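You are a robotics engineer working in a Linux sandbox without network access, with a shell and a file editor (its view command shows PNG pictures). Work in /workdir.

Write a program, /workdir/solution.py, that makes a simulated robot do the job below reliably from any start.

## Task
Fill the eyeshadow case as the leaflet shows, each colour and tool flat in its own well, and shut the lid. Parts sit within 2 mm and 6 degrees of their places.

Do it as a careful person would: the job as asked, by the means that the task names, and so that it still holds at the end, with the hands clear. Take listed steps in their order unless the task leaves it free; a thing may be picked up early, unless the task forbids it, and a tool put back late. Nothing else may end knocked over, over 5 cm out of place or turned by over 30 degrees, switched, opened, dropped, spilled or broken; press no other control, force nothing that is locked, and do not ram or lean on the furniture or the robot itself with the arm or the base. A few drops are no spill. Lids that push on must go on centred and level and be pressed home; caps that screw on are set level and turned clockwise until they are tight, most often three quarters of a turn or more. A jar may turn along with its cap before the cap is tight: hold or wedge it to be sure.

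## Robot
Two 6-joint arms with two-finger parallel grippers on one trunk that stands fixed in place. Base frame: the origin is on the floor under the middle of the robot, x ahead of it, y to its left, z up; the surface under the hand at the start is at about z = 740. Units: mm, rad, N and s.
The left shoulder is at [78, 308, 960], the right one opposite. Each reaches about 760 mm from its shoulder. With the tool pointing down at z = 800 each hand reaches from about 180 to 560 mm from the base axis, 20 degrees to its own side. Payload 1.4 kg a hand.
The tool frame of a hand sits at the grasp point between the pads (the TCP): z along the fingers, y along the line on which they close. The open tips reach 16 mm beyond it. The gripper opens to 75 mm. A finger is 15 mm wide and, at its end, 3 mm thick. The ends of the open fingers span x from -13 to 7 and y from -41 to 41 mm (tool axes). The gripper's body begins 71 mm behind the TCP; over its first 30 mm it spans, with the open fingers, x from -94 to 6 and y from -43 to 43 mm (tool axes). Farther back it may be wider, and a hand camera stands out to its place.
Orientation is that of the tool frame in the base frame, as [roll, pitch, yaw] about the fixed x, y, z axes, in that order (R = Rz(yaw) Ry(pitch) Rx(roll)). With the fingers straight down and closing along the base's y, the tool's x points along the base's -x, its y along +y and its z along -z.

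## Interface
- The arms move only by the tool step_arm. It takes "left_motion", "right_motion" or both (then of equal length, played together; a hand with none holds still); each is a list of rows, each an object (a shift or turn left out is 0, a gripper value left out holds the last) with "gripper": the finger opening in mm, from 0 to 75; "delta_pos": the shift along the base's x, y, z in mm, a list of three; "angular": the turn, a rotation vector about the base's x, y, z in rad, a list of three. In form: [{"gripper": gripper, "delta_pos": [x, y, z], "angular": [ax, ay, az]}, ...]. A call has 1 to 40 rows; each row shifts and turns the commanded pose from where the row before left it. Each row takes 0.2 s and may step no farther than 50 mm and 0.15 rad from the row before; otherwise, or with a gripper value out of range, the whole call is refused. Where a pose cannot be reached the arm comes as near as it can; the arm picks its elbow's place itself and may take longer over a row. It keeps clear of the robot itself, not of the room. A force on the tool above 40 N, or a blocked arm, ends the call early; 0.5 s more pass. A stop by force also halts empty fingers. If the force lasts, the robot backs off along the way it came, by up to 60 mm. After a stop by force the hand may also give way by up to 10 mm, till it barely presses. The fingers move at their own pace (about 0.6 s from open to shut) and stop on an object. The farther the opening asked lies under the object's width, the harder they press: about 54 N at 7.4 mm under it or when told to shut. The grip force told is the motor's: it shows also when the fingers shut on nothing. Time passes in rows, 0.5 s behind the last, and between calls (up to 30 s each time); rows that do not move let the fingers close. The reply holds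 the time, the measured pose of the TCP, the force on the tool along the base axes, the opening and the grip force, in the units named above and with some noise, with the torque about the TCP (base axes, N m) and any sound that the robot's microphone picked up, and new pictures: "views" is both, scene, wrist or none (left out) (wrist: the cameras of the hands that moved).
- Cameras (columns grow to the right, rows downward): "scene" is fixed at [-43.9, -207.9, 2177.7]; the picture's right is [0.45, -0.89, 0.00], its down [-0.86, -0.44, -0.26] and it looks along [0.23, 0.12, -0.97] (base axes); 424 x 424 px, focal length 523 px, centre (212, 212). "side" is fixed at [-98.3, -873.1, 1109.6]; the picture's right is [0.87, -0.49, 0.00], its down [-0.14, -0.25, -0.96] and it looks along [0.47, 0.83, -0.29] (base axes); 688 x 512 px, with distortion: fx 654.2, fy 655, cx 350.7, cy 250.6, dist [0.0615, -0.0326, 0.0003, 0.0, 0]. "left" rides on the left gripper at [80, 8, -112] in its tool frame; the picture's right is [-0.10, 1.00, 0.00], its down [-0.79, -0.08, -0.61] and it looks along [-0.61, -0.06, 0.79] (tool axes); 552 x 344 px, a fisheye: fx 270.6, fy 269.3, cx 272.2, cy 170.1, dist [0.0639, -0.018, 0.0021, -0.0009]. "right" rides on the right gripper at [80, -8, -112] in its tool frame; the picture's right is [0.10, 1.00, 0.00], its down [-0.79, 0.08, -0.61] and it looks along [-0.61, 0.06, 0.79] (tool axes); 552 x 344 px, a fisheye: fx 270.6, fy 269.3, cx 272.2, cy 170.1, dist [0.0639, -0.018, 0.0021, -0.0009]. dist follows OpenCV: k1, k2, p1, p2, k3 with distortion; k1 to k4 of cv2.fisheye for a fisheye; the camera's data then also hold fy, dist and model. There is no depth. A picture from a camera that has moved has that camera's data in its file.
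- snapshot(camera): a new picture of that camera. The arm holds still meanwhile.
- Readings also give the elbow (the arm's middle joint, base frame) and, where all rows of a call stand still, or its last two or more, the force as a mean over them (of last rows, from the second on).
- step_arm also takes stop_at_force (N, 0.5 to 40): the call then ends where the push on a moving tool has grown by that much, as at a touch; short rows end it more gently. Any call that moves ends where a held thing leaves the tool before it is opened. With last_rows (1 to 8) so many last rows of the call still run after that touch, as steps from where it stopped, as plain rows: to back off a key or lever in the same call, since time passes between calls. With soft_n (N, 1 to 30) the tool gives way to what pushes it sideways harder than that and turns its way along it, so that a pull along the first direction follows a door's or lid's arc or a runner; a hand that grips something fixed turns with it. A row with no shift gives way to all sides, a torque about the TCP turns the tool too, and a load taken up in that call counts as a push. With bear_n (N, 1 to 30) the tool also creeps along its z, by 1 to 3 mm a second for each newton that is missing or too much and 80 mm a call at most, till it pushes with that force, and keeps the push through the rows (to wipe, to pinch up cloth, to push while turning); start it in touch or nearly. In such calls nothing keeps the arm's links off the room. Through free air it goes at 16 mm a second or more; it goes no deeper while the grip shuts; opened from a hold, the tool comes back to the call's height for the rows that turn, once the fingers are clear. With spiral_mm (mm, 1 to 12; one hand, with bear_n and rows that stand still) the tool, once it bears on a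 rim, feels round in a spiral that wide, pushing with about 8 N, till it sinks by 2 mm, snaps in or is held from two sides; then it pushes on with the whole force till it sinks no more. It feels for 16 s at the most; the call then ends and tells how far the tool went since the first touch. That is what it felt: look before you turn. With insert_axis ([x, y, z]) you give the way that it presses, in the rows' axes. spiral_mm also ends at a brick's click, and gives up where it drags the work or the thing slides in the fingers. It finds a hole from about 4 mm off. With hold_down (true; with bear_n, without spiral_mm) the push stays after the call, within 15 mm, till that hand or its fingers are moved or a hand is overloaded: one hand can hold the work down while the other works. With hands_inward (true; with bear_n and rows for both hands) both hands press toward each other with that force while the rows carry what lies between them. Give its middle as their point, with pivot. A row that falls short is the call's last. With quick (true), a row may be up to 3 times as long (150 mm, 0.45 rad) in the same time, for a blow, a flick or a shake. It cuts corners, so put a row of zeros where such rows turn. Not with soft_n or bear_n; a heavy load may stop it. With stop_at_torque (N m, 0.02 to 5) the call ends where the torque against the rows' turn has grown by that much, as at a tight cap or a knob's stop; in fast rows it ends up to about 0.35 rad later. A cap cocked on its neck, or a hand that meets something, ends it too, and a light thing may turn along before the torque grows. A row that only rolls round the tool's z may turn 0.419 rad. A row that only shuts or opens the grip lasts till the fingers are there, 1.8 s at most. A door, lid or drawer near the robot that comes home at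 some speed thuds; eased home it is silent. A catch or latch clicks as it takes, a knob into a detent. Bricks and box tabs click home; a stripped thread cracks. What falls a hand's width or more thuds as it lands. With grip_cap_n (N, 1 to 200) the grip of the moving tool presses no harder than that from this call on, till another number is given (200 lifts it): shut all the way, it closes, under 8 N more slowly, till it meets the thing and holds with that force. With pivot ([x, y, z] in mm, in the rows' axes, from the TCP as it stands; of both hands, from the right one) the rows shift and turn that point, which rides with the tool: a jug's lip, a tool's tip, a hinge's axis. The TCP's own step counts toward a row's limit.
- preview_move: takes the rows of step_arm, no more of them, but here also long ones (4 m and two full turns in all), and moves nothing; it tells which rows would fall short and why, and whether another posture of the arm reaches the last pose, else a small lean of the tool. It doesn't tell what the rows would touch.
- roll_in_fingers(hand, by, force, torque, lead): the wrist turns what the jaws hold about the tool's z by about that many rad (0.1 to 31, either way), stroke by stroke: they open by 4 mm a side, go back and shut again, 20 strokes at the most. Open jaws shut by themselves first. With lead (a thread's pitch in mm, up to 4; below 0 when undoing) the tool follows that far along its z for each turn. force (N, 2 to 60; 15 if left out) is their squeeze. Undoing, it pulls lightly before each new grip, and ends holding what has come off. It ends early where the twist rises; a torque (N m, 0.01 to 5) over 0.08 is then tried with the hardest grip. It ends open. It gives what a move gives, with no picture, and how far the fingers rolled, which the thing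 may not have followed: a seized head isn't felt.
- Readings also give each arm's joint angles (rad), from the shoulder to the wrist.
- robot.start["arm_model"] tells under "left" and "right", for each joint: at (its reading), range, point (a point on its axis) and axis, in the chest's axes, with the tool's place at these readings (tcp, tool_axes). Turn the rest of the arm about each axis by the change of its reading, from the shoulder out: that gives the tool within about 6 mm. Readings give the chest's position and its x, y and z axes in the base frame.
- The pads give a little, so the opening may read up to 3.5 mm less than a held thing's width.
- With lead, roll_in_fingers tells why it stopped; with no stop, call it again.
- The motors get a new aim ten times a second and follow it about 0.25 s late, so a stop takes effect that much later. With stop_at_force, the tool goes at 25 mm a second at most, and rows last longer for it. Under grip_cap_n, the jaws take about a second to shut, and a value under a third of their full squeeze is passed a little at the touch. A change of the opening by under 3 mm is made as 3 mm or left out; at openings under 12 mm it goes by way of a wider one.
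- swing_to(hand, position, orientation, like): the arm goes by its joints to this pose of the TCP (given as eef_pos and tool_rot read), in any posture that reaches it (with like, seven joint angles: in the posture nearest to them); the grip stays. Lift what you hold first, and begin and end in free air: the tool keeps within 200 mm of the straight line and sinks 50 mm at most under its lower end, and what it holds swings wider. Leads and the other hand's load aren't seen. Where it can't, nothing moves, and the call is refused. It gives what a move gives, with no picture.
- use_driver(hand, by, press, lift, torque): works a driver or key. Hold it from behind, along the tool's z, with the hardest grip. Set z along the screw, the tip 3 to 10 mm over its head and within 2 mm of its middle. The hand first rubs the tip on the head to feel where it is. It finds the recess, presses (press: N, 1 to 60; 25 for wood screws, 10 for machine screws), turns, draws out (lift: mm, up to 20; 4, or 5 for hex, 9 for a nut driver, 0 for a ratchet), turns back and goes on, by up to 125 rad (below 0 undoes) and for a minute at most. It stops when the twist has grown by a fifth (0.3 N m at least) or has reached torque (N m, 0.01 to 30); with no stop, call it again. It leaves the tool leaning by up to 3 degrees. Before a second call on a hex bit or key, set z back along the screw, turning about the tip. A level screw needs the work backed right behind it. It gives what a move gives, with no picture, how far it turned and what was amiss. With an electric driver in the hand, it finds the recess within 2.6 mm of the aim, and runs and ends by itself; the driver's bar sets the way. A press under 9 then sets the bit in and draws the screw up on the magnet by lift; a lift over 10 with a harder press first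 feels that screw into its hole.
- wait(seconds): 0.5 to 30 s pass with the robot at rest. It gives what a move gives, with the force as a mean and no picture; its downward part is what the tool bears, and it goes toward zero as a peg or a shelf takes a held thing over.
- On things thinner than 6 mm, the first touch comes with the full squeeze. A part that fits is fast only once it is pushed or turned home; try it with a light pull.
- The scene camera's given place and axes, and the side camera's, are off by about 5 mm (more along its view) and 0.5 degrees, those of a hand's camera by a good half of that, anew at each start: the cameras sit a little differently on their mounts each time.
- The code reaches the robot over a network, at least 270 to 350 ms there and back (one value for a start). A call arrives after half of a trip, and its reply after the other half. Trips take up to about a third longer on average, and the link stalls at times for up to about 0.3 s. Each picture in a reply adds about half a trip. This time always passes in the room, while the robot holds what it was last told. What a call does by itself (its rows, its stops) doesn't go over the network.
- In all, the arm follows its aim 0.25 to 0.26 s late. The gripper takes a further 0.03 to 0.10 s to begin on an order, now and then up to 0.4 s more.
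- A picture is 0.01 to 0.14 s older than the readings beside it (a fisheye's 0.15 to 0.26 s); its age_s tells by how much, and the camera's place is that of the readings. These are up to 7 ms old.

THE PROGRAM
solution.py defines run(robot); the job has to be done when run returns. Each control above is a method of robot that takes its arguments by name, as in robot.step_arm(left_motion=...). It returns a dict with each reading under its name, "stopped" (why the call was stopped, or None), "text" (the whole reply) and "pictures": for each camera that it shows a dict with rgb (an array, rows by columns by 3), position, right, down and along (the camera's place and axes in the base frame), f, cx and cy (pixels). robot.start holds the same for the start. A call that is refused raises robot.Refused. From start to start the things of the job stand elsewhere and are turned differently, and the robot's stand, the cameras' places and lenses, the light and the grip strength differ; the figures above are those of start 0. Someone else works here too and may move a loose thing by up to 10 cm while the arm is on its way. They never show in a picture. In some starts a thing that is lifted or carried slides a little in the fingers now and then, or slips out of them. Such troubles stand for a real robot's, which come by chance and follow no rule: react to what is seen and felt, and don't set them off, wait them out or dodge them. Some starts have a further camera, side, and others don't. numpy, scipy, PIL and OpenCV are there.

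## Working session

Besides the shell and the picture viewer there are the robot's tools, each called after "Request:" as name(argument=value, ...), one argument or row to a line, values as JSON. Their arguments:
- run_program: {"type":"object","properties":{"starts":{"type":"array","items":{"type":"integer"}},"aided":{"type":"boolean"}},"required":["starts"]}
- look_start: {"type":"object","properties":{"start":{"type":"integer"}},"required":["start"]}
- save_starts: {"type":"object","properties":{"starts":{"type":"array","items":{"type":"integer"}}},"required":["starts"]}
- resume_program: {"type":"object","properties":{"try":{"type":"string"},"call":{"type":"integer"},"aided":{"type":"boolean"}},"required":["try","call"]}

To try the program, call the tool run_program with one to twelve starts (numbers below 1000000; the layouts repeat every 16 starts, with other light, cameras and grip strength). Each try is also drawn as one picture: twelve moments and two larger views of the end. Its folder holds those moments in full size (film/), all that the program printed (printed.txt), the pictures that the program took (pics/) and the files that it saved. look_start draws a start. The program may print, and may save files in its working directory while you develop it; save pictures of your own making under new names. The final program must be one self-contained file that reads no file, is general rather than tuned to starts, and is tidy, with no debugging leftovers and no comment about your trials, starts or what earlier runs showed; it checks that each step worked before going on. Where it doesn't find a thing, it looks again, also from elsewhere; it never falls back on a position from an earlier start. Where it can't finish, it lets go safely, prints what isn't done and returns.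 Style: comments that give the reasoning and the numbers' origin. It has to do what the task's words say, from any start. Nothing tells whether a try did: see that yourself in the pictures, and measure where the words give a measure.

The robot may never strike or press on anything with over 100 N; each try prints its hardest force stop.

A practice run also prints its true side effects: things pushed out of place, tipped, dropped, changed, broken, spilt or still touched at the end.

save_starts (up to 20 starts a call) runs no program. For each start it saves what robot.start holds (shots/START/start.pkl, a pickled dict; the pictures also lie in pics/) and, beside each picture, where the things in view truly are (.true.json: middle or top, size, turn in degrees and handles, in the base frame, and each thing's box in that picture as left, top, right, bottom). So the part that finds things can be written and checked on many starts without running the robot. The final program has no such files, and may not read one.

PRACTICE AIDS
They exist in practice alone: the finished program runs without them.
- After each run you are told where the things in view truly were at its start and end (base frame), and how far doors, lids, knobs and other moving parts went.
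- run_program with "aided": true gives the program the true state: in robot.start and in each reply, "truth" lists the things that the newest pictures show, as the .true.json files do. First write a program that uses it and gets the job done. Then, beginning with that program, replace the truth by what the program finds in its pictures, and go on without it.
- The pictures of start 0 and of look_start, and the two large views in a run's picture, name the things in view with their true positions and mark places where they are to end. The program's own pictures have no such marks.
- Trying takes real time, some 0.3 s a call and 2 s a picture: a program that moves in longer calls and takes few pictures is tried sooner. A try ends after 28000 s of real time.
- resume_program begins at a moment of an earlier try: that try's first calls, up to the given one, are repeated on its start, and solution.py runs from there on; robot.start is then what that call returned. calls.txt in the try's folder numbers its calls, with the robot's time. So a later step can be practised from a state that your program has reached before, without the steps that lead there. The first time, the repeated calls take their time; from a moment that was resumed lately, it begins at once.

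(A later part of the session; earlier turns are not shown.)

Request:
run_program(
  starts=[212,213,214,215,216,217,218,219,220,221,222,223],
)

```text
start 212: the program ran to its end; ended at 1484 s after 582 calls; force stops 0; side effects: none; picture: runs/040_start212/film.png
truly, at the start (base frame, mm): white eyeshadow pan middle [240.0, 226.0, 756.0], turned -120.0 degrees; yellow eyeshadow pan middle [543.0, 291.0, 756.0], turned -30.0 degrees; orange eyeshadow pan middle [309.0, 252.0, 756.0], turned -35.0 degrees; red eyeshadow pan middle [373.0, 315.0, 756.0], turned -110.0 degrees; pink eyeshadow pan middle [225.0, 152.0, 753.0], turned -86.0 degrees; purple eyeshadow pan middle [463.0, 238.0, 756.0], turned -54.0 degrees; green eyeshadow pan middle [225.0, 308.0, 753.0], turned 50.0 degrees; teal eyeshadow pan middle [325.0, 328.0, 756.0], turned 115.0 degrees; blue eyeshadow pan middle [372.0, 268.0, 756.0], turned -117.0 degrees; grey eyeshadow pan middle [598.0, 264.0, 745.0], turned -164.0 degrees; brown eyeshadow pan middle [352.0, 167.0, 756.0], turned 14.0 degrees; black eyeshadow pan middle [367.0, 215.0, 756.0], turned 46.0 degrees; deep pearl pan middle [236.0, -343.0, 756.0], turned 69.0 degrees; deep champagne pan middle [287.0, -334.0, 756.0], turned -96.0 degrees; deep rose pan middle [403.0, -358.0, 753.0], turned 12.0 degrees; deep bronze pan middle [385.0, -207.0, 756.0], turned -96.0 degrees
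truly, at the end (base frame, mm): white eyeshadow pan middle [352.0, 97.0, 760.0], turned -102.0 degrees; yellow eyeshadow pan middle [351.0, 55.0, 760.0], turned -70.0 degrees; orange eyeshadow pan middle [352.0, 13.0, 760.0], turned -69.0 degrees; red eyeshadow pan middle [352.0, -29.0, 760.0], turned -161.0 degrees; pink eyeshadow pan middle [351.0, -71.0, 760.0], turned -82.0 degrees; purple eyeshadow pan middle [352.0, -114.0, 760.0], turned -100.0 degrees; green eyeshadow pan middle [308.0, 97.0, 760.0], turned 48.0 degrees; teal eyeshadow pan middle [309.0, 55.0, 760.0], turned 66.0 degrees; blue eyeshadow pan middle [309.0, 13.0, 760.0], turned -160.0 degrees; grey eyeshadow pan middle [309.0, -29.0, 760.0], turned 116.0 degrees; brown eyeshadow pan middle [309.0, -71.0, 760.0], turned -52.0 degrees; black eyeshadow pan middle [309.0, -113.0, 760.0], turned 63.0 degrees; deep pearl pan middle [394.0, 87.0, 760.0], turned 90.0 degrees; deep champagne pan middle [394.0, 23.0, 760.0], turned -90.0 degrees; deep rose pan middle [395.0, -40.0, 760.0], turned 90.0 degrees; deep bronze pan middle [394.0, -103.0, 760.0], turned -90.0 degrees
The case is filled and shut.

start 213: the program ran to its end; ended at 1817 s after 688 calls; force stops 0; side effects: none; picture: runs/040_start213/film.png
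truly, at the start (base frame, mm): white eyeshadow pan middle [571.0, 154.0, 756.0], turned -174.0 degrees; yellow eyeshadow pan middle [655.0, 252.0, 756.0], turned 148.0 degrees; orange eyeshadow pan middle [601.0, 286.0, 752.0], turned -72.0 degrees; red eyeshadow pan middle [531.0, 206.0, 756.0], turned 126.0 degrees; pink eyeshadow pan middle [524.0, 257.0, 756.0], turned -170.0 degrees; purple eyeshadow pan middle [639.0, 165.0, 756.0], turned 141.0 degrees; green eyeshadow pan middle [558.0, 107.0, 756.0], turned 72.0 degrees; teal eyeshadow pan middle [425.0, 244.0, 756.0], turned 3.0 degrees; blue eyeshadow pan middle [370.0, 151.0, 751.0], turned -4.0 degrees; grey eyeshadow pan middle [601.0, 229.0, 756.0], turned -30.0 degrees; brown eyeshadow pan middle [458.0, 196.0, 756.0], turned 146.0 degrees; black eyeshadow pan middle [375.0, 241.0, 753.0], turned -95.0 degrees; deep pearl pan middle [406.0, -356.0, 756.0], turned -61.0 degrees; deep champagne pan middle [524.0, -378.0, 756.0], turned -123.0 degrees; deep rose pan middle [411.0, -298.0, 756.0], turned 0.0 degrees; deep bronze pan middle [372.0, -99.0, 753.0], turned -62.0 degrees
truly, at the end (base frame, mm): white eyeshadow pan middle [502.0, 48.0, 760.0], turned 172.0 degrees; yellow eyeshadow pan middle [502.0, 6.0, 760.0], turned 99.0 degrees; orange eyeshadow pan middle [501.0, -36.0, 760.0], turned 158.0 degrees; red eyeshadow pan middle [501.0, -78.0, 760.0], turned 97.0 degrees; pink eyeshadow pan middle [501.0, -120.0, 760.0], turned 150.0 degrees; purple eyeshadow pan middle [500.0, -162.0, 760.0], turned 142.0 degrees; green eyeshadow pan middle [458.0, 49.0, 760.0], turned 77.0 degrees; teal eyeshadow pan middle [459.0, 6.0, 760.0], turned -68.0 degrees; blue eyeshadow pan middle [459.0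, -36.0, 760.0], turned -47.0 degrees; grey eyeshadow pan middle [458.0, -78.0, 760.0], turned -65.0 degrees; brown eyeshadow pan middle [458.0, -120.0, 760.0], turned 115.0 degrees; black eyeshadow pan middle [458.0, -162.0, 760.0], turned -115.0 degrees; deep pearl pan middle [545.0, 38.0, 760.0], turned -90.0 degrees; deep champagne pan middle [544.0, -25.0, 760.0], turned -90.0 degrees; deep rose pan middle [544.0, -88.0, 760.0], turned -90.0 degrees; deep bronze pan middle [543.0, -152.0, 760.0], turned -90.0 degrees
The case is filled and shut.

start 214: the program ran to its end; ended at 1427 s after 565 calls; force stops 0; side effects: none; picture: runs/040_start214/film.png
truly, at the start (base frame, mm): white eyeshadow pan middle [434.0, 152.0, 756.0], turned 26.0 degrees; yellow eyeshadow pan middle [487.0, 240.0, 756.0], turned 63.0 degrees; orange eyeshadow pan middle [294.0, 249.0, 756.0], turned 148.0 degrees; red eyeshadow pan middle [258.0, 195.0, 756.0], turned 75.0 degrees; pink eyeshadow pan middle [558.0, 276.0, 756.0], turned -136.0 degrees; purple eyeshadow pan middle [552.0, 210.0, 756.0], turned 115.0 degrees; green eyeshadow pan middle [503.0, 290.0, 751.0], turned 51.0 degrees; teal eyeshadow pan middle [221.0, 103.0, 751.0], turned -112.0 degrees; blue eyeshadow pan middle [314.0, 142.0, 756.0], turned -155.0 degrees; grey eyeshadow pan middle [527.0, 116.0, 756.0], turned 27.0 degrees; brown eyeshadow pan middle [360.0, 176.0, 756.0], turned 173.0 degrees; black eyeshadow pan middle [249.0, 278.0, 756.0], turned 89.0 degrees; deep pearl pan middle [350.0, -364.0, 756.0], turned -44.0 degrees; deep champagne pan middle [247.0, -409.0, 752.0], turned -171.0 degrees; deep rose pan middle [246.0, -255.0, 756.0], turned -161.0 degrees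; deep bronze pan middle [275.0, -334.0, 756.0], turned 19.0 degrees
truly, at the end (base frame, mm): white eyeshadow pan middle [351.0, 48.0, 760.0], turned -8.0 degrees; yellow eyeshadow pan middle [351.0, 6.0, 760.0], turned 26.0 degrees; orange eyeshadow pan middle [351.0, -36.0, 760.0], turned 111.0 degrees; red eyeshadow pan middle [351.0, -78.0, 760.0], turned 126.0 degrees; pink eyeshadow pan middle [351.0, -120.0, 760.0], turned 60.0 degrees; purple eyeshadow pan middle [351.0, -162.0, 760.0], turned 67.0 degrees; green eyeshadow pan middle [308.0, 48.0, 760.0], turned -72.0 degrees; teal eyeshadow pan middle [308.0, 6.0, 760.0], turned -129.0 degrees; blue eyeshadow pan middle [308.0, -36.0, 760.0], turned -177.0 degrees; grey eyeshadow pan middle [308.0, -78.0, 760.0], turned -93.0 degrees; brown eyeshadow pan middle [308.0, -120.0, 760.0], turned 135.0 degrees; black eyeshadow pan middle [308.0, -162.0, 760.0], turned 108.0 degrees; deep pearl pan middle [394.0, 38.0, 760.0], turned 89.0 degrees; deep champagne pan middle [394.0, -25.0, 760.0], turned -90.0 degrees; deep rose pan middle [394.0, -89.0, 760.0], turned -90.0 degrees; deep bronze pan middle [394.0, -152.0, 760.0], turned 90.0 degrees
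The case is filled and shut.

start 215: the program ran to its end; ended at 1718 s after 648 calls; force stops 0; side effects: none; picture: runs/040_start215/film.png
truly, at the start (base frame, mm): white eyeshadow pan middle [296.0, 100.0, 756.0], turned -65.0 degrees; yellow eyeshadow pan middle [525.0, 125.0, 756.0], turned -137.0 degrees; orange eyeshadow pan middle [272.0, 52.0, 751.0], turned -68.0 degrees; red eyeshadow pan middle [398.0, 77.0, 756.0], turned 138.0 degrees; pink eyeshadow pan middle [274.0, -2.0, 752.0], turned 105.0 degrees; purple eyeshadow pan middle [537.0, 200.0, 756.0], turned -144.0 degrees; green eyeshadow pan middle [473.0, 74.0, 756.0], turned 26.0 degrees; teal eyeshadow pan middle [275.0, 162.0, 753.0], turned 127.0 degrees; blue eyeshadow pan middle [473.0, 190.0, 756.0], turned -48.0 degrees; grey eyeshadow pan middle [593.0, 119.0, 756.0], turned 29.0 degrees; brown eyeshadow pan middle [294.0, 237.0, 752.0], turned 153.0 degrees; black eyeshadow pan middle [370.0, 225.0, 756.0], turned -150.0 degrees; deep pearl pan middle [340.0, -340.0, 756.0], turned -80.0 degrees; deep champagne pan middle [322.0, -416.0, 756.0], turned -105.0 degrees; deep rose pan middle [274.0, -97.0, 754.0], turned 104.0 degrees; deep bronze pan middle [401.0, -290.0, 756.0], turned -56.0 degrees
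truly, at the end (base frame, mm): white eyeshadow pan middle [401.0, -4.0, 760.0], turned -66.0 degrees; yellow eyeshadow pan middle [402.0, -46.0, 760.0], turned 142.0 degrees; orange eyeshadow pan middle [401.0, -88.0, 760.0], turned -25.0 degrees; red eyeshadow pan middle [401.0, -130.0, 760.0], turned 135.0 degrees; pink eyeshadow pan middle [401.0, -172.0, 760.0], turned 109.0 degrees; purple eyeshadow pan middle [402.0, -214.0, 760.0], turned 170.0 degrees; green eyeshadow pan middle [358.0, -4.0, 760.0], turned 38.0 degrees; teal eyeshadow pan middle [358.0, -46.0, 760.0], turned -160.0 degrees; blue eyeshadow pan middle [358.0, -88.0, 760.0], turned -87.0 degrees; grey eyeshadow pan middle [358.0, -130.0, 760.0], turned -39.0 degrees; brown eyeshadow pan middle [358.0, -172.0, 760.0], turned 166.0 degrees; black eyeshadow pan middle [359.0, -214.0, 760.0], turned 114.0 degrees; deep pearl pan middle [444.0, -14.0, 760.0], turned -90.0 degrees; deep champagne pan middle [444.0, -77.0, 760.0], turned -90.0 degrees; deep rose pan middle [444.0, -140.0, 760.0], turned 90.0 degrees; deep bronze pan middle [444.0, -204.0, 760.0], turned -90.0 degrees
The case is filled and shut.

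start 216: the program ran to its end; ended at 1582 s after 621 calls; force stops 0; side effects: none; picture: runs/040_start216/film.png
truly, at the start (base frame, mm): white eyeshadow pan middle [404.0, 151.0, 756.0], turned -145.0 degrees; yellow eyeshadow pan middle [569.0, 172.0, 756.0], turned 66.0 degrees; orange eyeshadow pan middle [290.0, 220.0, 756.0], turned 38.0 degrees; red eyeshadow pan middle [473.0, 132.0, 756.0], turned -11.0 degrees; pink eyeshadow pan middle [343.0, 236.0, 752.0], turned -158.0 degrees; purple eyeshadow pan middle [596.0, 64.0, 756.0], turned 24.0 degrees; green eyeshadow pan middle [365.0, 56.0, 756.0], turned -83.0 degrees; teal eyeshadow pan middle [327.0, 170.0, 756.0], turned -161.0 degrees; blue eyeshadow pan middle [469.0, 217.0, 756.0], turned -18.0 degrees; grey eyeshadow pan middle [536.0, 115.0, 756.0], turned 56.0 degrees; brown eyeshadow pan middle [339.0, 116.0, 756.0], turned -81.0 degrees; black eyeshadow pan middle [270.0, -36.0, 751.0], turned -57.0 degrees; deep pearl pan middle [310.0, -384.0, 756.0], turned 114.0 degrees; deep champagne pan middle [371.0, -443.0, 756.0], turned -167.0 degrees; deep rose pan middle [340.0, -307.0, 756.0], turned -87.0 degrees; deep bronze pan middle [274.0, -143.0, 753.0], turned -90.0 degrees
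truly, at the end (base frame, mm): white eyeshadow pan middle [402.0, -1.0, 760.0], turned -164.0 degrees; yellow eyeshadow pan middle [402.0, -43.0, 760.0], turned -58.0 degrees; orange eyeshadow pan middle [402.0, -85.0, 760.0], turned 36.0 degrees; red eyeshadow pan middle [401.0, -127.0, 760.0], turned -42.0 degrees; pink eyeshadow pan middle [400.0, -169.0, 760.0], turned 171.0 degrees; purple eyeshadow pan middle [400.0, -211.0, 760.0], turned 19.0 degrees; green eyeshadow pan middle [359.0, 0.0, 760.0], turned -60.0 degrees; teal eyeshadow pan middle [358.0, -43.0, 760.0], turned 130.0 degrees; blue eyeshadow pan middle [359.0, -85.0, 760.0], turned -61.0 degrees; grey eyeshadow pan middle [358.0, -127.0, 760.0], turned 124.0 degrees; brown eyeshadow pan middle [358.0, -169.0, 760.0], turned -106.0 degrees; black eyeshadow pan middle [357.0, -211.0, 760.0], turned -103.0 degrees; deep pearl pan middle [445.0, -12.0, 760.0], turned -90.0 degrees; deep champagne pan middle [444.0, -75.0, 760.0], turned -91.0 degrees; deep rose pan middle [443.0, -138.0, 760.0], turned -91.0 degrees; deep bronze pan middle [443.0, -201.0, 760.0], turned -91.0 degrees
The case is filled and shut.

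start 217: the program ran to its end; ended at 1824 s after 721 calls; force stops 0; side effects: none; picture: runs/040_start217/film.png
truly, at the start (base frame, mm): white eyeshadow pan middle [409.0, 74.0, 756.0], turned -85.0 degrees; yellow eyeshadow pan middle [683.0, 174.0, 745.0], turned -12.0 degrees; orange eyeshadow pan middle [504.0, 228.0, 756.0], turned -158.0 degrees; red eyeshadow pan middle [292.0, 167.0, 756.0], turned 142.0 degrees; pink eyeshadow pan middle [412.0, 224.0, 756.0], turned -162.0 degrees; purple eyeshadow pan middle [621.0, 212.0, 750.0], turned 72.0 degrees; green eyeshadow pan middle [473.0, 74.0, 756.0], turned 26.0 degrees; teal eyeshadow pan middle [344.0, 225.0, 756.0], turned -75.0 degrees; blue eyeshadow pan middle [464.0, 126.0, 756.0], turned -70.0 degrees; grey eyeshadow pan middle [592.0, 139.0, 756.0], turned 92.0 degrees; brown eyeshadow pan middle [269.0, 49.0, 751.0], turned 132.0 degrees; black eyeshadow pan middle [333.0, 66.0, 756.0], turned -110.0 degrees; deep pearl pan middle [277.0, -319.0, 755.0], turned -5.0 degrees; deep champagne pan middle [394.0, -461.0, 753.0], turned 119.0 degrees; deep rose pan middle [342.0, -379.0, 756.0], turned -74.0 degrees; deep bronze pan middle [275.0, -452.0, 754.0], turned 41.0 degrees
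truly, at the end (base frame, mm): white eyeshadow pan middle [402.0, -3.0, 760.0], turned -64.0 degrees; yellow eyeshadow pan middle [402.0, -44.0, 760.0], turned -60.0 degrees; orange eyeshadow pan middle [402.0, -87.0, 760.0], turned 164.0 degrees; red eyeshadow pan middle [403.0, -128.0, 760.0], turned 151.0 degrees; pink eyeshadow pan middle [403.0, -170.0, 760.0], turned 157.0 degrees; purple eyeshadow pan middle [403.0, -213.0, 760.0], turned -145.0 degrees; green eyeshadow pan middle [359.0, -2.0, 760.0], turned -35.0 degrees; teal eyeshadow pan middle [359.0, -45.0, 760.0], turned -108.0 degrees; blue eyeshadow pan middle [359.0, -87.0, 760.0], turned -9.0 degrees; grey eyeshadow pan middle [360.0, -129.0, 760.0], turned 54.0 degrees; brown eyeshadow pan middle [360.0, -171.0, 760.0], turned 43.0 degrees; black eyeshadow pan middle [360.0, -213.0, 760.0], turned -166.0 degrees; deep pearl pan middle [445.0, -12.0, 760.0], turned 91.0 degrees; deep champagne pan middle [445.0, -75.0, 760.0], turned -90.0 degrees; deep rose pan middle [446.0, -139.0, 760.0], turned -90.0 degrees; deep bronze pan middle [446.0, -202.0, 760.0], turned 90.0 degrees
The case is filled and shut.

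start 218: the program ran to its end; ended at 2696 s after 977 calls; force stops 0; side effects: none; picture: runs/040_start218/film.png
truly, at the start (base frame, mm): white eyeshadow pan middle [374.0, 237.0, 751.0], turned 88.0 degrees; yellow eyeshadow pan middle [691.0, 83.0, 756.0], turned -31.0 degrees; orange eyeshadow pan middle [370.0, 61.0, 753.0], turned -93.0 degrees; red eyeshadow pan middle [533.0, 239.0, 751.0], turned 92.0 degrees; pink eyeshadow pan middle [370.0, 189.0, 754.0], turned -90.0 degrees; purple eyeshadow pan middle [746.0, 201.0, 745.0], turned -125.0 degrees; green eyeshadow pan middle [510.0, 124.0, 756.0], turned -103.0 degrees; teal eyeshadow pan middle [562.0, 95.0, 756.0], turned 41.0 degrees; blue eyeshadow pan middle [460.0, 114.0, 756.0], turned 95.0 degrees; grey eyeshadow pan middle [620.0, 95.0, 756.0], turned -91.0 degrees; brown eyeshadow pan middle [453.0, 241.0, 750.0], turned 104.0 degrees; black eyeshadow pan middle [353.0, 111.0, 744.0], turned 82.0 degrees; deep pearl pan middle [464.0, -513.0, 744.0], turned 0.0 degrees; deep champagne pan middle [580.0, -432.0, 756.0], turned 168.0 degrees; deep rose pan middle [389.0, -381.0, 756.0], turned -101.0 degrees; deep bronze pan middle [517.0, -329.0, 756.0], turned 16.0 degrees
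truly, at the end (base frame, mm): white eyeshadow pan middle [501.0, -3.0, 760.0], turned 108.0 degrees; yellow eyeshadow pan middle [501.0, -45.0, 760.0], turned -48.0 degrees; orange eyeshadow pan middle [502.0, -87.0, 760.0], turned -145.0 degrees; red eyeshadow pan middle [501.0, -130.0, 760.0], turned -55.0 degrees; pink eyeshadow pan middle [501.0, -171.0, 760.0], turned -176.0 degrees; purple eyeshadow pan middle [501.0, -213.0, 760.0], turned -156.0 degrees; green eyeshadow pan middle [459.0, -3.0, 760.0], turned -118.0 degrees; teal eyeshadow pan middle [459.0, -45.0, 760.0], turned 66.0 degrees; blue eyeshadow pan middle [459.0, -87.0, 760.0], turned 46.0 degrees; grey eyeshadow pan middle [458.0, -129.0, 760.0], turned -127.0 degrees; brown eyeshadow pan middle [458.0, -171.0, 760.0], turned -62.0 degrees; black eyeshadow pan middle [458.0, -213.0, 760.0], turned 178.0 degrees; deep pearl pan middle [544.0, -13.0, 760.0], turned 90.0 degrees; deep champagne pan middle [544.0, -76.0, 760.0], turned -90.0 degrees; deep rose pan middle [544.0, -140.0, 760.0], turned -90.0 degrees; deep bronze pan middle [544.0, -203.0, 760.0], turned 90.0 degrees
The case is filled and shut.

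start 219: the program ran to its end; ended at 1459 s after 570 calls; force stops 0; side effects: none; picture: runs/040_start219/film.png
truly, at the start (base frame, mm): white eyeshadow pan middle [334.0, 369.0, 756.0], turned 76.0 degrees; yellow eyeshadow pan middle [619.0, 269.0, 756.0], turned 5.0 degrees; orange eyeshadow pan middle [354.0, 305.0, 756.0], turned -107.0 degrees; red eyeshadow pan middle [433.0, 387.0, 752.0], turned 164.0 degrees; pink eyeshadow pan middle [407.0, 284.0, 756.0], turned -121.0 degrees; purple eyeshadow pan middle [642.0, 207.0, 756.0], turned 6.0 degrees; green eyeshadow pan middle [523.0, 224.0, 756.0], turned 26.0 degrees; teal eyeshadow pan middle [380.0, 359.0, 756.0], turned 1.0 degrees; blue eyeshadow pan middle [456.0, 226.0, 756.0], turned 70.0 degrees; grey eyeshadow pan middle [735.0, 278.0, 745.0], turned -124.0 degrees; brown eyeshadow pan middle [360.0, 212.0, 756.0], turned -137.0 degrees; black eyeshadow pan middle [456.0, 332.0, 756.0], turned 47.0 degrees; deep pearl pan middle [543.0, -288.0, 756.0], turned -142.0 degrees; deep champagne pan middle [357.0, -255.0, 756.0], turned -39.0 degrees; deep rose pan middle [360.0, -175.0, 756.0], turned 143.0 degrees; deep bronze pan middle [438.0, -248.0, 756.0], turned 159.0 degrees
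truly, at the end (base frame, mm): white eyeshadow pan middle [452.0, 148.0, 760.0], turned 37.0 degrees; yellow eyeshadow pan middle [451.0, 106.0, 760.0], turned -19.0 degrees; orange eyeshadow pan middle [451.0, 63.0, 760.0], turned -160.0 degrees; red eyeshadow pan middle [451.0, 21.0, 760.0], turned 19.0 degrees; pink eyeshadow pan middle [450.0, -20.0, 760.0], turned -160.0 degrees; purple eyeshadow pan middle [450.0, -63.0, 760.0], turned 1.0 degrees; green eyeshadow pan middle [409.0, 148.0, 760.0], turned 10.0 degrees; teal eyeshadow pan middle [408.0, 106.0, 760.0], turned -40.0 degrees; blue eyeshadow pan middle [408.0, 64.0, 760.0], turned 45.0 degrees; grey eyeshadow pan middle [408.0, 22.0, 760.0], turned -140.0 degrees; brown eyeshadow pan middle [407.0, -20.0, 760.0], turned -164.0 degrees; black eyeshadow pan middle [407.0, -62.0, 760.0], turned -6.0 degrees; deep pearl pan middle [495.0, 137.0, 760.0], turned -91.0 degrees; deep champagne pan middle [494.0, 74.0, 760.0], turned -90.0 degrees; deep rose pan middle [494.0, 10.0, 760.0], turned 89.0 degrees; deep bronze pan middle [493.0, -53.0, 760.0], turned -91.0 degrees
The case is filled and shut.

start 220: the program ran to its end; ended at 1432 s after 563 calls; force stops 0; side effects: none; picture: runs/040_start220/film.png
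truly, at the start (base frame, mm): white eyeshadow pan middle [402.0, 188.0, 756.0], turned 113.0 degrees; yellow eyeshadow pan middle [528.0, 218.0, 756.0], turned 9.0 degrees; orange eyeshadow pan middle [452.0, 185.0, 756.0], turned 34.0 degrees; red eyeshadow pan middle [355.0, 250.0, 756.0], turned 63.0 degrees; pink eyeshadow pan middle [351.0, 193.0, 756.0], turned -135.0 degrees; purple eyeshadow pan middle [537.0, 124.0, 756.0], turned 137.0 degrees; green eyeshadow pan middle [473.0, 124.0, 756.0], turned 26.0 degrees; teal eyeshadow pan middle [283.0, 198.0, 756.0], turned -172.0 degrees; blue eyeshadow pan middle [450.0, 289.0, 751.0], turned -129.0 degrees; grey eyeshadow pan middle [594.0, 193.0, 756.0], turned 14.0 degrees; brown eyeshadow pan middle [304.0, 114.0, 756.0], turned -86.0 degrees; black eyeshadow pan middle [365.0, 110.0, 756.0], turned -100.0 degrees; deep pearl pan middle [480.0, -393.0, 756.0], turned 4.0 degrees; deep champagne pan middle [438.0, -254.0, 756.0], turned -105.0 degrees; deep rose pan middle [319.0, -403.0, 756.0], turned -115.0 degrees; deep bronze pan middle [385.0, -407.0, 754.0], turned 76.0 degrees
truly, at the end (base frame, mm): white eyeshadow pan middle [401.0, 47.0, 760.0], turned 94.0 degrees; yellow eyeshadow pan middle [400.0, 5.0, 760.0], turned 21.0 degrees; orange eyeshadow pan middle [401.0, -37.0, 760.0], turned -14.0 degrees; red eyeshadow pan middle [400.0, -79.0, 760.0], turned 45.0 degrees; pink eyeshadow pan middle [401.0, -121.0, 760.0], turned -167.0 degrees; purple eyeshadow pan middle [400.0, -163.0, 760.0], turned 72.0 degrees; green eyeshadow pan middle [357.0, 47.0, 760.0], turned 8.0 degrees; teal eyeshadow pan middle [358.0, 5.0, 760.0], turned -178.0 degrees; blue eyeshadow pan middle [358.0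, -37.0, 760.0], turned -67.0 degrees; grey eyeshadow pan middle [357.0, -78.0, 760.0], turned -28.0 degrees; brown eyeshadow pan middle [357.0, -121.0, 760.0], turned -104.0 degrees; black eyeshadow pan middle [358.0, -163.0, 760.0], turned -125.0 degrees; deep pearl pan middle [443.0, 37.0, 760.0], turned 90.0 degrees; deep champagne pan middle [443.0, -26.0, 760.0], turned -90.0 degrees; deep rose pan middle [443.0, -89.0, 760.0], turned 90.0 degrees; deep bronze pan middle [443.0, -153.0, 760.0], turned -90.0 degrees
The case is filled and shut.

start 221: the program ran to its end; ended at 1802 s after 674 calls; force stops 0; side effects: none; picture: runs/040_start221/film.png
truly, at the start (base frame, mm): white eyeshadow pan middle [459.0, 24.0, 756.0], turned -85.0 degrees; yellow eyeshadow pan middle [627.0, 141.0, 756.0], turned -108.0 degrees; orange eyeshadow pan middle [346.0, 148.0, 756.0], turned -131.0 degrees; red eyeshadow pan middle [493.0, 151.0, 756.0], turned 13.0 degrees; pink eyeshadow pan middle [402.0, 85.0, 756.0], turned -147.0 degrees; purple eyeshadow pan middle [621.0, 27.0, 756.0], turned 82.0 degrees; green eyeshadow pan middle [518.0, 76.0, 756.0], turned 112.0 degrees; teal eyeshadow pan middle [402.0, 155.0, 756.0], turned -52.0 degrees; blue eyeshadow pan middle [549.0, 188.0, 751.0], turned -178.0 degrees; grey eyeshadow pan middle [722.0, 95.0, 745.0], turned 52.0 degrees; brown eyeshadow pan middle [407.0, 38.0, 756.0], turned -89.0 degrees; black eyeshadow pan middle [347.0, 65.0, 756.0], turned -102.0 degrees; deep pearl pan middle [427.0, -441.0, 756.0], turned -161.0 degrees; deep champagne pan middle [389.0, -504.0, 755.0], turned 168.0 degrees; deep rose pan middle [331.0, -437.0, 756.0], turned 2.0 degrees; deep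 bronze pan middle [469.0, -339.0, 756.0], turned -135.0 degrees
truly, at the end (base frame, mm): white eyeshadow pan middle [454.0, -53.0, 760.0], turned -92.0 degrees; yellow eyeshadow pan middle [455.0, -95.0, 760.0], turned -136.0 degrees; orange eyeshadow pan middle [455.0, -137.0, 760.0], turned -146.0 degrees; red eyeshadow pan middle [455.0, -179.0, 760.0], turned -17.0 degrees; pink eyeshadow pan middle [454.0, -221.0, 760.0], turned -134.0 degrees; purple eyeshadow pan middle [454.0, -263.0, 760.0], turned 70.0 degrees; green eyeshadow pan middle [411.0, -53.0, 760.0], turned 96.0 degrees; teal eyeshadow pan middle [412.0, -95.0, 760.0], turned -76.0 degrees; blue eyeshadow pan middle [412.0, -137.0, 760.0], turned 50.0 degrees; grey eyeshadow pan middle [411.0, -179.0, 760.0], turned -66.0 degrees; brown eyeshadow pan middle [411.0, -221.0, 760.0], turned -120.0 degrees; black eyeshadow pan middle [411.0, -263.0, 760.0], turned -148.0 degrees; deep pearl pan middle [497.0, -63.0, 760.0], turned -90.0 degrees; deep champagne pan middle [498.0, -126.0, 760.0], turned -90.0 degrees; deep rose pan middle [498.0, -190.0, 760.0], turned 90.0 degrees; deep bronze pan middle [497.0, -253.0, 760.0], turned -90.0 degrees
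The case is filled and shut.

start 222: the program ran to its end; ended at 1756 s after 659 calls; force stops 0; side effects: none; picture: runs/040_start222/film.png
truly, at the start (base frame, mm): white eyeshadow pan middle [478.0, 213.0, 756.0], turned -41.0 degrees; yellow eyeshadow pan middle [524.0, 115.0, 756.0], turned -170.0 degrees; orange eyeshadow pan middle [281.0, -79.0, 756.0], turned -18.0 degrees; red eyeshadow pan middle [270.0, 14.0, 753.0], turned 85.0 degrees; pink eyeshadow pan middle [357.0, 182.0, 756.0], turned -67.0 degrees; purple eyeshadow pan middle [504.0, 64.0, 756.0], turned -75.0 degrees; green eyeshadow pan middle [275.0, -177.0, 753.0], turned -167.0 degrees; teal eyeshadow pan middle [305.0, 240.0, 753.0], turned -177.0 degrees; blue eyeshadow pan middle [292.0, 76.0, 756.0], turned -61.0 degrees; grey eyeshadow pan middle [643.0, 167.0, 745.0], turned 29.0 degrees; brown eyeshadow pan middle [423.0, 124.0, 756.0], turned -26.0 degrees; black eyeshadow pan middle [536.0, 236.0, 752.0], turned 1.0 degrees; deep pearl pan middle [381.0, -424.0, 756.0], turned 138.0 degrees; deep champagne pan middle [269.0, -253.0, 753.0], turned 125.0 degrees; deep rose pan middle [473.0, -424.0, 756.0], turned -35.0 degrees; deep bronze pan middle [328.0, -323.0, 756.0], turned 101.0 degrees
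truly, at the end (base frame, mm): white eyeshadow pan middle [400.0, -3.0, 760.0], turned -101.0 degrees; yellow eyeshadow pan middle [401.0, -45.0, 760.0], turned 76.0 degrees; orange eyeshadow pan middle [401.0, -87.0, 760.0], turned -16.0 degrees; red eyeshadow pan middle [401.0, -130.0, 760.0], turned 3.0 degrees; pink eyeshadow pan middle [402.0, -171.0, 760.0], turned -99.0 degrees; purple eyeshadow pan middle [402.0, -213.0, 760.0], turned -76.0 degrees; green eyeshadow pan middle [357.0, -4.0, 760.0], turned -170.0 degrees; teal eyeshadow pan middle [358.0, -46.0, 760.0], turned 28.0 degrees; blue eyeshadow pan middle [358.0, -88.0, 760.0], turned -69.0 degrees; grey eyeshadow pan middle [358.0, -130.0, 760.0], turned -35.0 degrees; brown eyeshadow pan middle [359.0, -172.0, 760.0], turned -57.0 degrees; black eyeshadow pan middle [359.0, -214.0, 760.0], turned 164.0 degrees; deep pearl pan middle [443.0, -13.0, 760.0], turned -90.0 degrees; deep champagne pan middle [444.0, -77.0, 760.0], turned 91.0 degrees; deep rose pan middle [444.0, -139.0, 760.0], turned 90.0 degrees; deep bronze pan middle [445.0, -203.0, 760.0], turned 91.0 degrees
The case is filled and shut.

start 223: the program ran to its end; ended at 1678 s after 640 calls; force stops 0; side effects: none; picture: runs/040_start223/film.png
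truly, at the start (base frame, mm): white eyeshadow pan middle [285.0, 167.0, 756.0], turned 96.0 degrees; yellow eyeshadow pan middle [557.0, 214.0, 756.0], turned 57.0 degrees; orange eyeshadow pan middle [221.0, -80.0, 751.0], turned -106.0 degrees; red eyeshadow pan middle [254.0, 260.0, 756.0], turned -90.0 degrees; pink eyeshadow pan middle [406.0, 230.0, 756.0], turned -141.0 degrees; purple eyeshadow pan middle [506.0, 189.0, 756.0], turned -30.0 degrees; green eyeshadow pan middle [345.0, 289.0, 751.0], turned 88.0 degrees; teal eyeshadow pan middle [337.0, 181.0, 756.0], turned -175.0 degrees; blue eyeshadow pan middle [490.0, 289.0, 751.0], turned -112.0 degrees; grey eyeshadow pan middle [540.0, 139.0, 756.0], turned -159.0 degrees; brown eyeshadow pan middle [240.0, 102.0, 756.0], turned -1.0 degrees; black eyeshadow pan middle [234.0, 151.0, 756.0], turned -113.0 degrees; deep pearl pan middle [226.0, -307.0, 755.0], turned -64.0 degrees; deep champagne pan middle [360.0, -270.0, 756.0], turned -4.0 degrees; deep rose pan middle [243.0, -236.0, 756.0], turned 97.0 degrees; deep bronze pan middle [381.0, -406.0, 753.0], turned 172.0 degrees
truly, at the end (base frame, mm): white eyeshadow pan middle [350.0, 47.0, 760.0], turned 84.0 degrees; yellow eyeshadow pan middle [350.0, 5.0, 760.0], turned 20.0 degrees; orange eyeshadow pan middle [349.0, -37.0, 760.0], turned -121.0 degrees; red eyeshadow pan middle [350.0, -79.0, 760.0], turned 133.0 degrees; pink eyeshadow pan middle [350.0, -121.0, 760.0], turned 175.0 degrees; purple eyeshadow pan middle [350.0, -163.0, 760.0], turned -74.0 degrees; green eyeshadow pan middle [307.0, 47.0, 760.0], turned -33.0 degrees; teal eyeshadow pan middle [307.0, 5.0, 760.0], turned 157.0 degrees; blue eyeshadow pan middle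 [307.0, -37.0, 760.0], turned -134.0 degrees; grey eyeshadow pan middle [307.0, -79.0, 760.0], turned 141.0 degrees; brown eyeshadow pan middle [307.0, -121.0, 760.0], turned 77.0 degrees; black eyeshadow pan middle [307.0, -163.0, 760.0], turned -70.0 degrees; deep pearl pan middle [393.0, 37.0, 760.0], turned -90.0 degrees; deep champagne pan middle [393.0, -26.0, 760.0], turned 90.0 degrees; deep rose pan middle [393.0, -90.0, 760.0], turned 90.0 degrees; deep bronze pan middle [393.0, -153.0, 760.0], turned 90.0 degrees
The case is filled and shut.
```

```bash
cd /workdir && cp solution.py final_040.py && cat dev/ends.py | head -50 && python3 dev/ends.py 040 && ls runs/040_start212 runs/040_start212/film
```

```text
# crops of the last film frame round the case: ends.py 036
import sys,glob,json,os,cv2,numpy as np
sys.path.insert(0,'/workdir/dev')
import pickle
from lib import *
T=[]
for d in sorted(glob.glob(f'/workdir/runs/{sys.argv[1]}_start*')):
    f=sorted(glob.glob(d+'/pics/*_scene.png'))[1]; m=json.load(open(f[:-3]+'json')); m['rgb']=cv2.imread(f)[...,::-1].copy()
    p,yaw,_,_=find_station(m); v=View(m)
    last=cv2.imread(sorted(glob.glob(d+'/film/*.png'))[-1]); h,w=last.shape[:2]; H,W=m['rgb'].shape[:2]; s=min(h/H,w/W); off=np.array([(w-W*s)/2,(h-H*s)/2])
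    X,Y=np.meshgrid(np.arange(250,-110,-1.),np.arange(190,-190,-1.),indexing='ij'); P=np.stack([X,Y,0*X],-1)@turn([0,0,yaw]).T+p
    uv=((v.pixel(P)+.5)*s-.5+off).astype('f4'); im=cv2.remap(last,uv[...,0],uv[...,1],cv2.INTER_CUBIC)
    im=(255*(im/255)**.75).astype('u1'); cv2.putText(im,d[-3:],(3,16),0,.6,(0,255,255),2); T.append(im)
T+=[T[0]*0]*(-len(T)%4)
cv2.imwrite('/workdir/v/a.png',np.vstack([np.hstack(T[k:k+4]) for k in range(0,len(T),4)]))
runs/040_start212:
calls.txt
film
film.png
pics
printed.txt
solution.py

runs/040_start212/film:
00_0s.png
01_30s.png
02_93s.png
03_136s.png
04_240s.png
05_335s.png
06_525s.png
07_732s.png
08_906s.png
09_1061s.png
10_1310s.png
11_1484s.png
```

View /workdir/v/a.png

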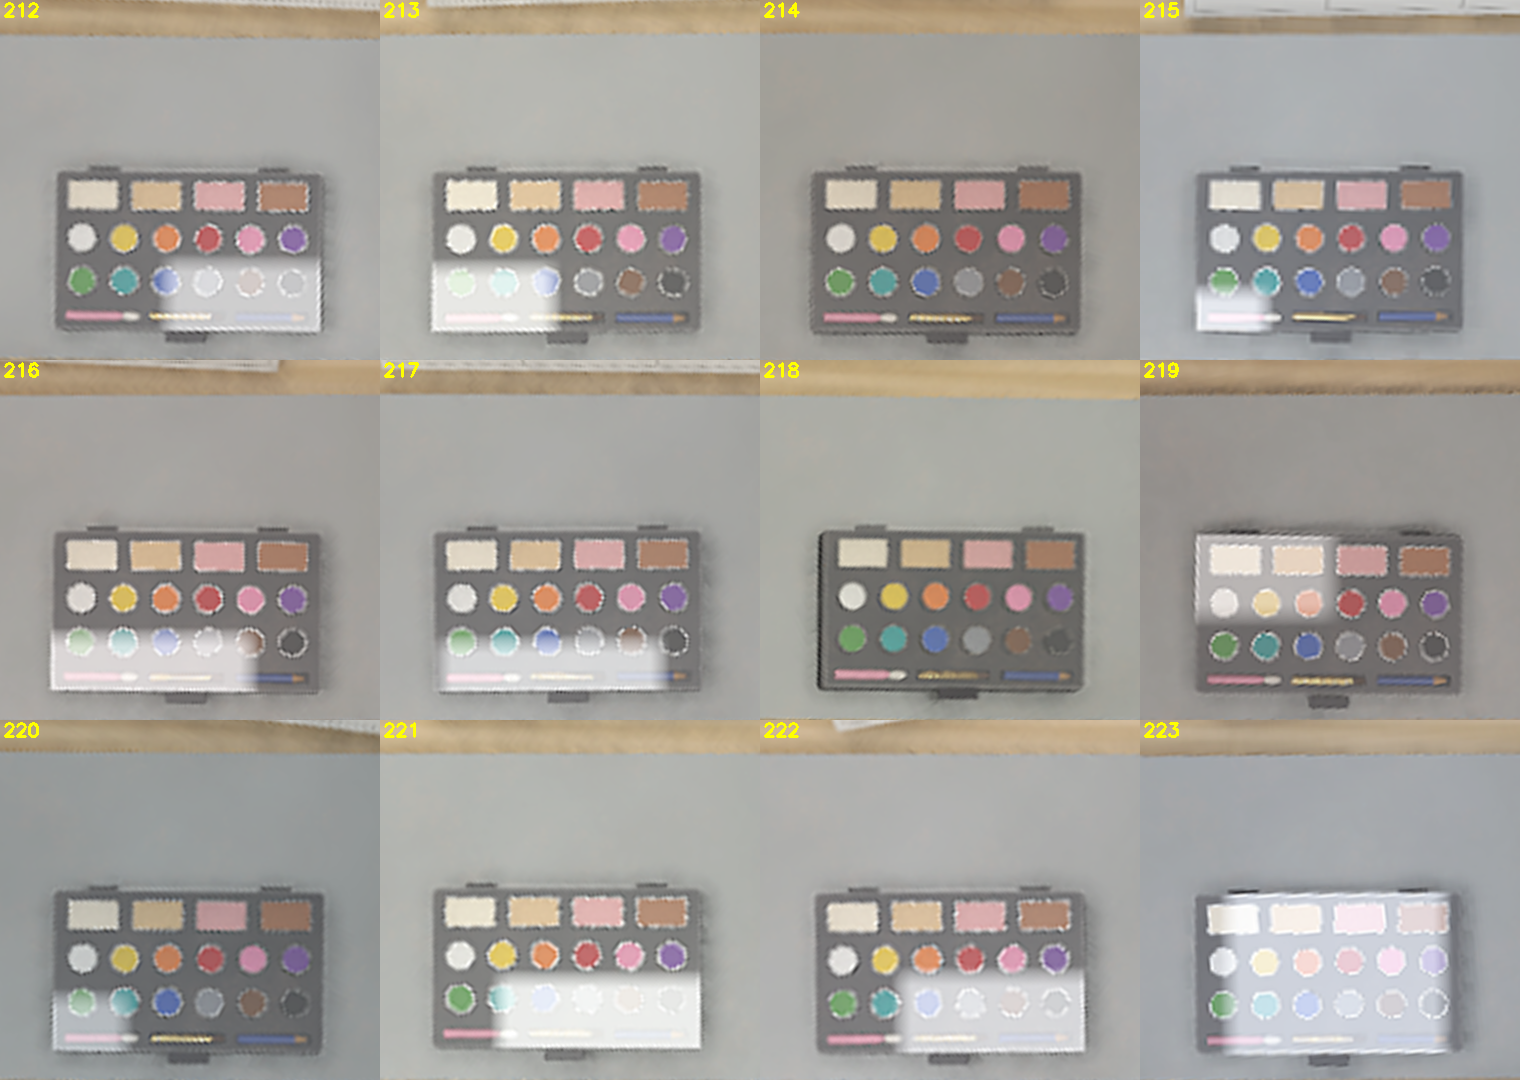

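View /workdir/runs/040_start218/film.png

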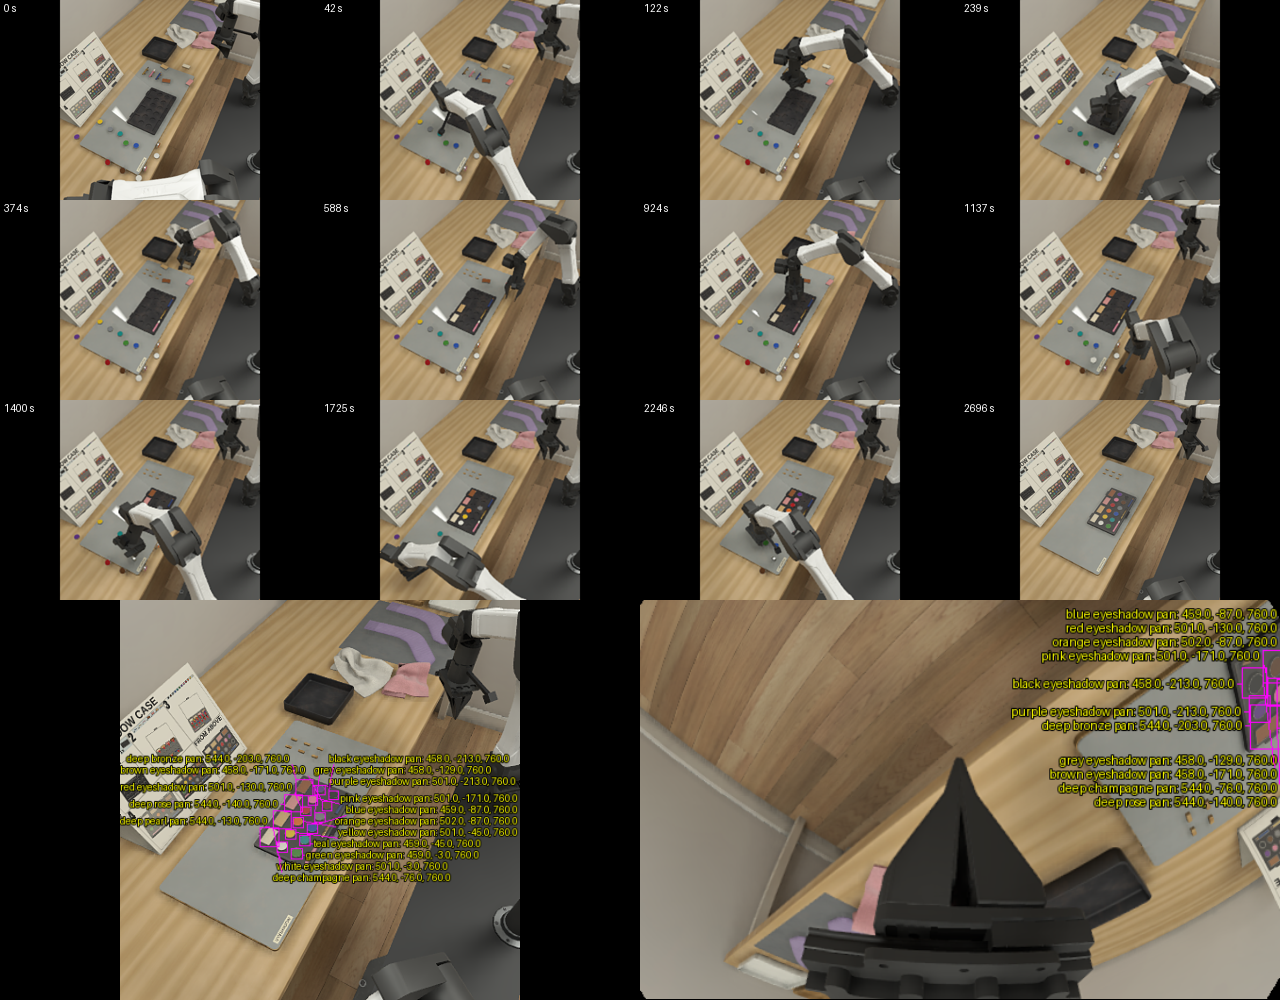

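```bash
cd /workdir && for d in runs/040_start*; do echo "$d: $(cat $d/printed.txt | tr '\n' ' ' | cut -c1-200)"; done; tail -8 runs/040_start212/calls.txt | cut -c1-300; for d in runs/040_start*; do echo "$d thud $(grep -c -i thud $d/calls.txt) click $(grep -c -i click $d/calls.txt) left $(grep -c -i -E 'left the|slip|slid' $d/calls.txt) stop $(grep -c -i -E 'stopped|blocked' $d/calls.txt)"; done; ls runs/040_start223/pics | tail -12
```

```text
runs/040_start212: The case is filled and shut. 
runs/040_start213: The case is filled and shut. 
runs/040_start214: The case is filled and shut. 
runs/040_start215: The case is filled and shut. 
runs/040_start216: The case is filled and shut. 
runs/040_start217: The case is filled and shut. 
runs/040_start218: The case is filled and shut. 
runs/040_start219: The case is filled and shut. 
runs/040_start220: The case is filled and shut. 
runs/040_start221: The case is filled and shut. 
runs/040_start222: The case is filled and shut. 
runs/040_start223: The case is filled and shut. 
575 1455.1 s step_arm
576 1458.2 s step_arm
577 1461.0 s step_arm
578 1466.0 s step_arm
579 1473.0 s step_arm
580 1476.6 s step_arm
581 1479.7 s step_arm
582 1483.9 s step_arm
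runs/040_start212 thud 0 click 0 left 0 stop 0
runs/040_start213 thud 0 click 0 left 0 stop 0
runs/040_start214 thud 0 click 0 left 0 stop 0
runs/040_start215 thud 0 click 0 left 0 stop 0
runs/040_start216 thud 0 click 0 left 0 stop 0
runs/040_start217 thud 0 click 0 left 0 stop 0
runs/040_start218 thud 0 click 0 left 0 stop 0
runs/040_start219 thud 0 click 0 left 0 stop 0
runs/040_start220 thud 0 click 0 left 0 stop 0
runs/040_start221 thud 0 click 0 left 0 stop 0
runs/040_start222 thud 0 click 0 left 0 stop 0
runs/040_start223 thud 0 click 0 left 0 stop 0
680_right.json
680_right.png
682_right.json
682_right.png
684_right.json
684_right.png
686_right.json
686_right.png
688_right.json
688_right.png
690_right.json
690_right.png
```

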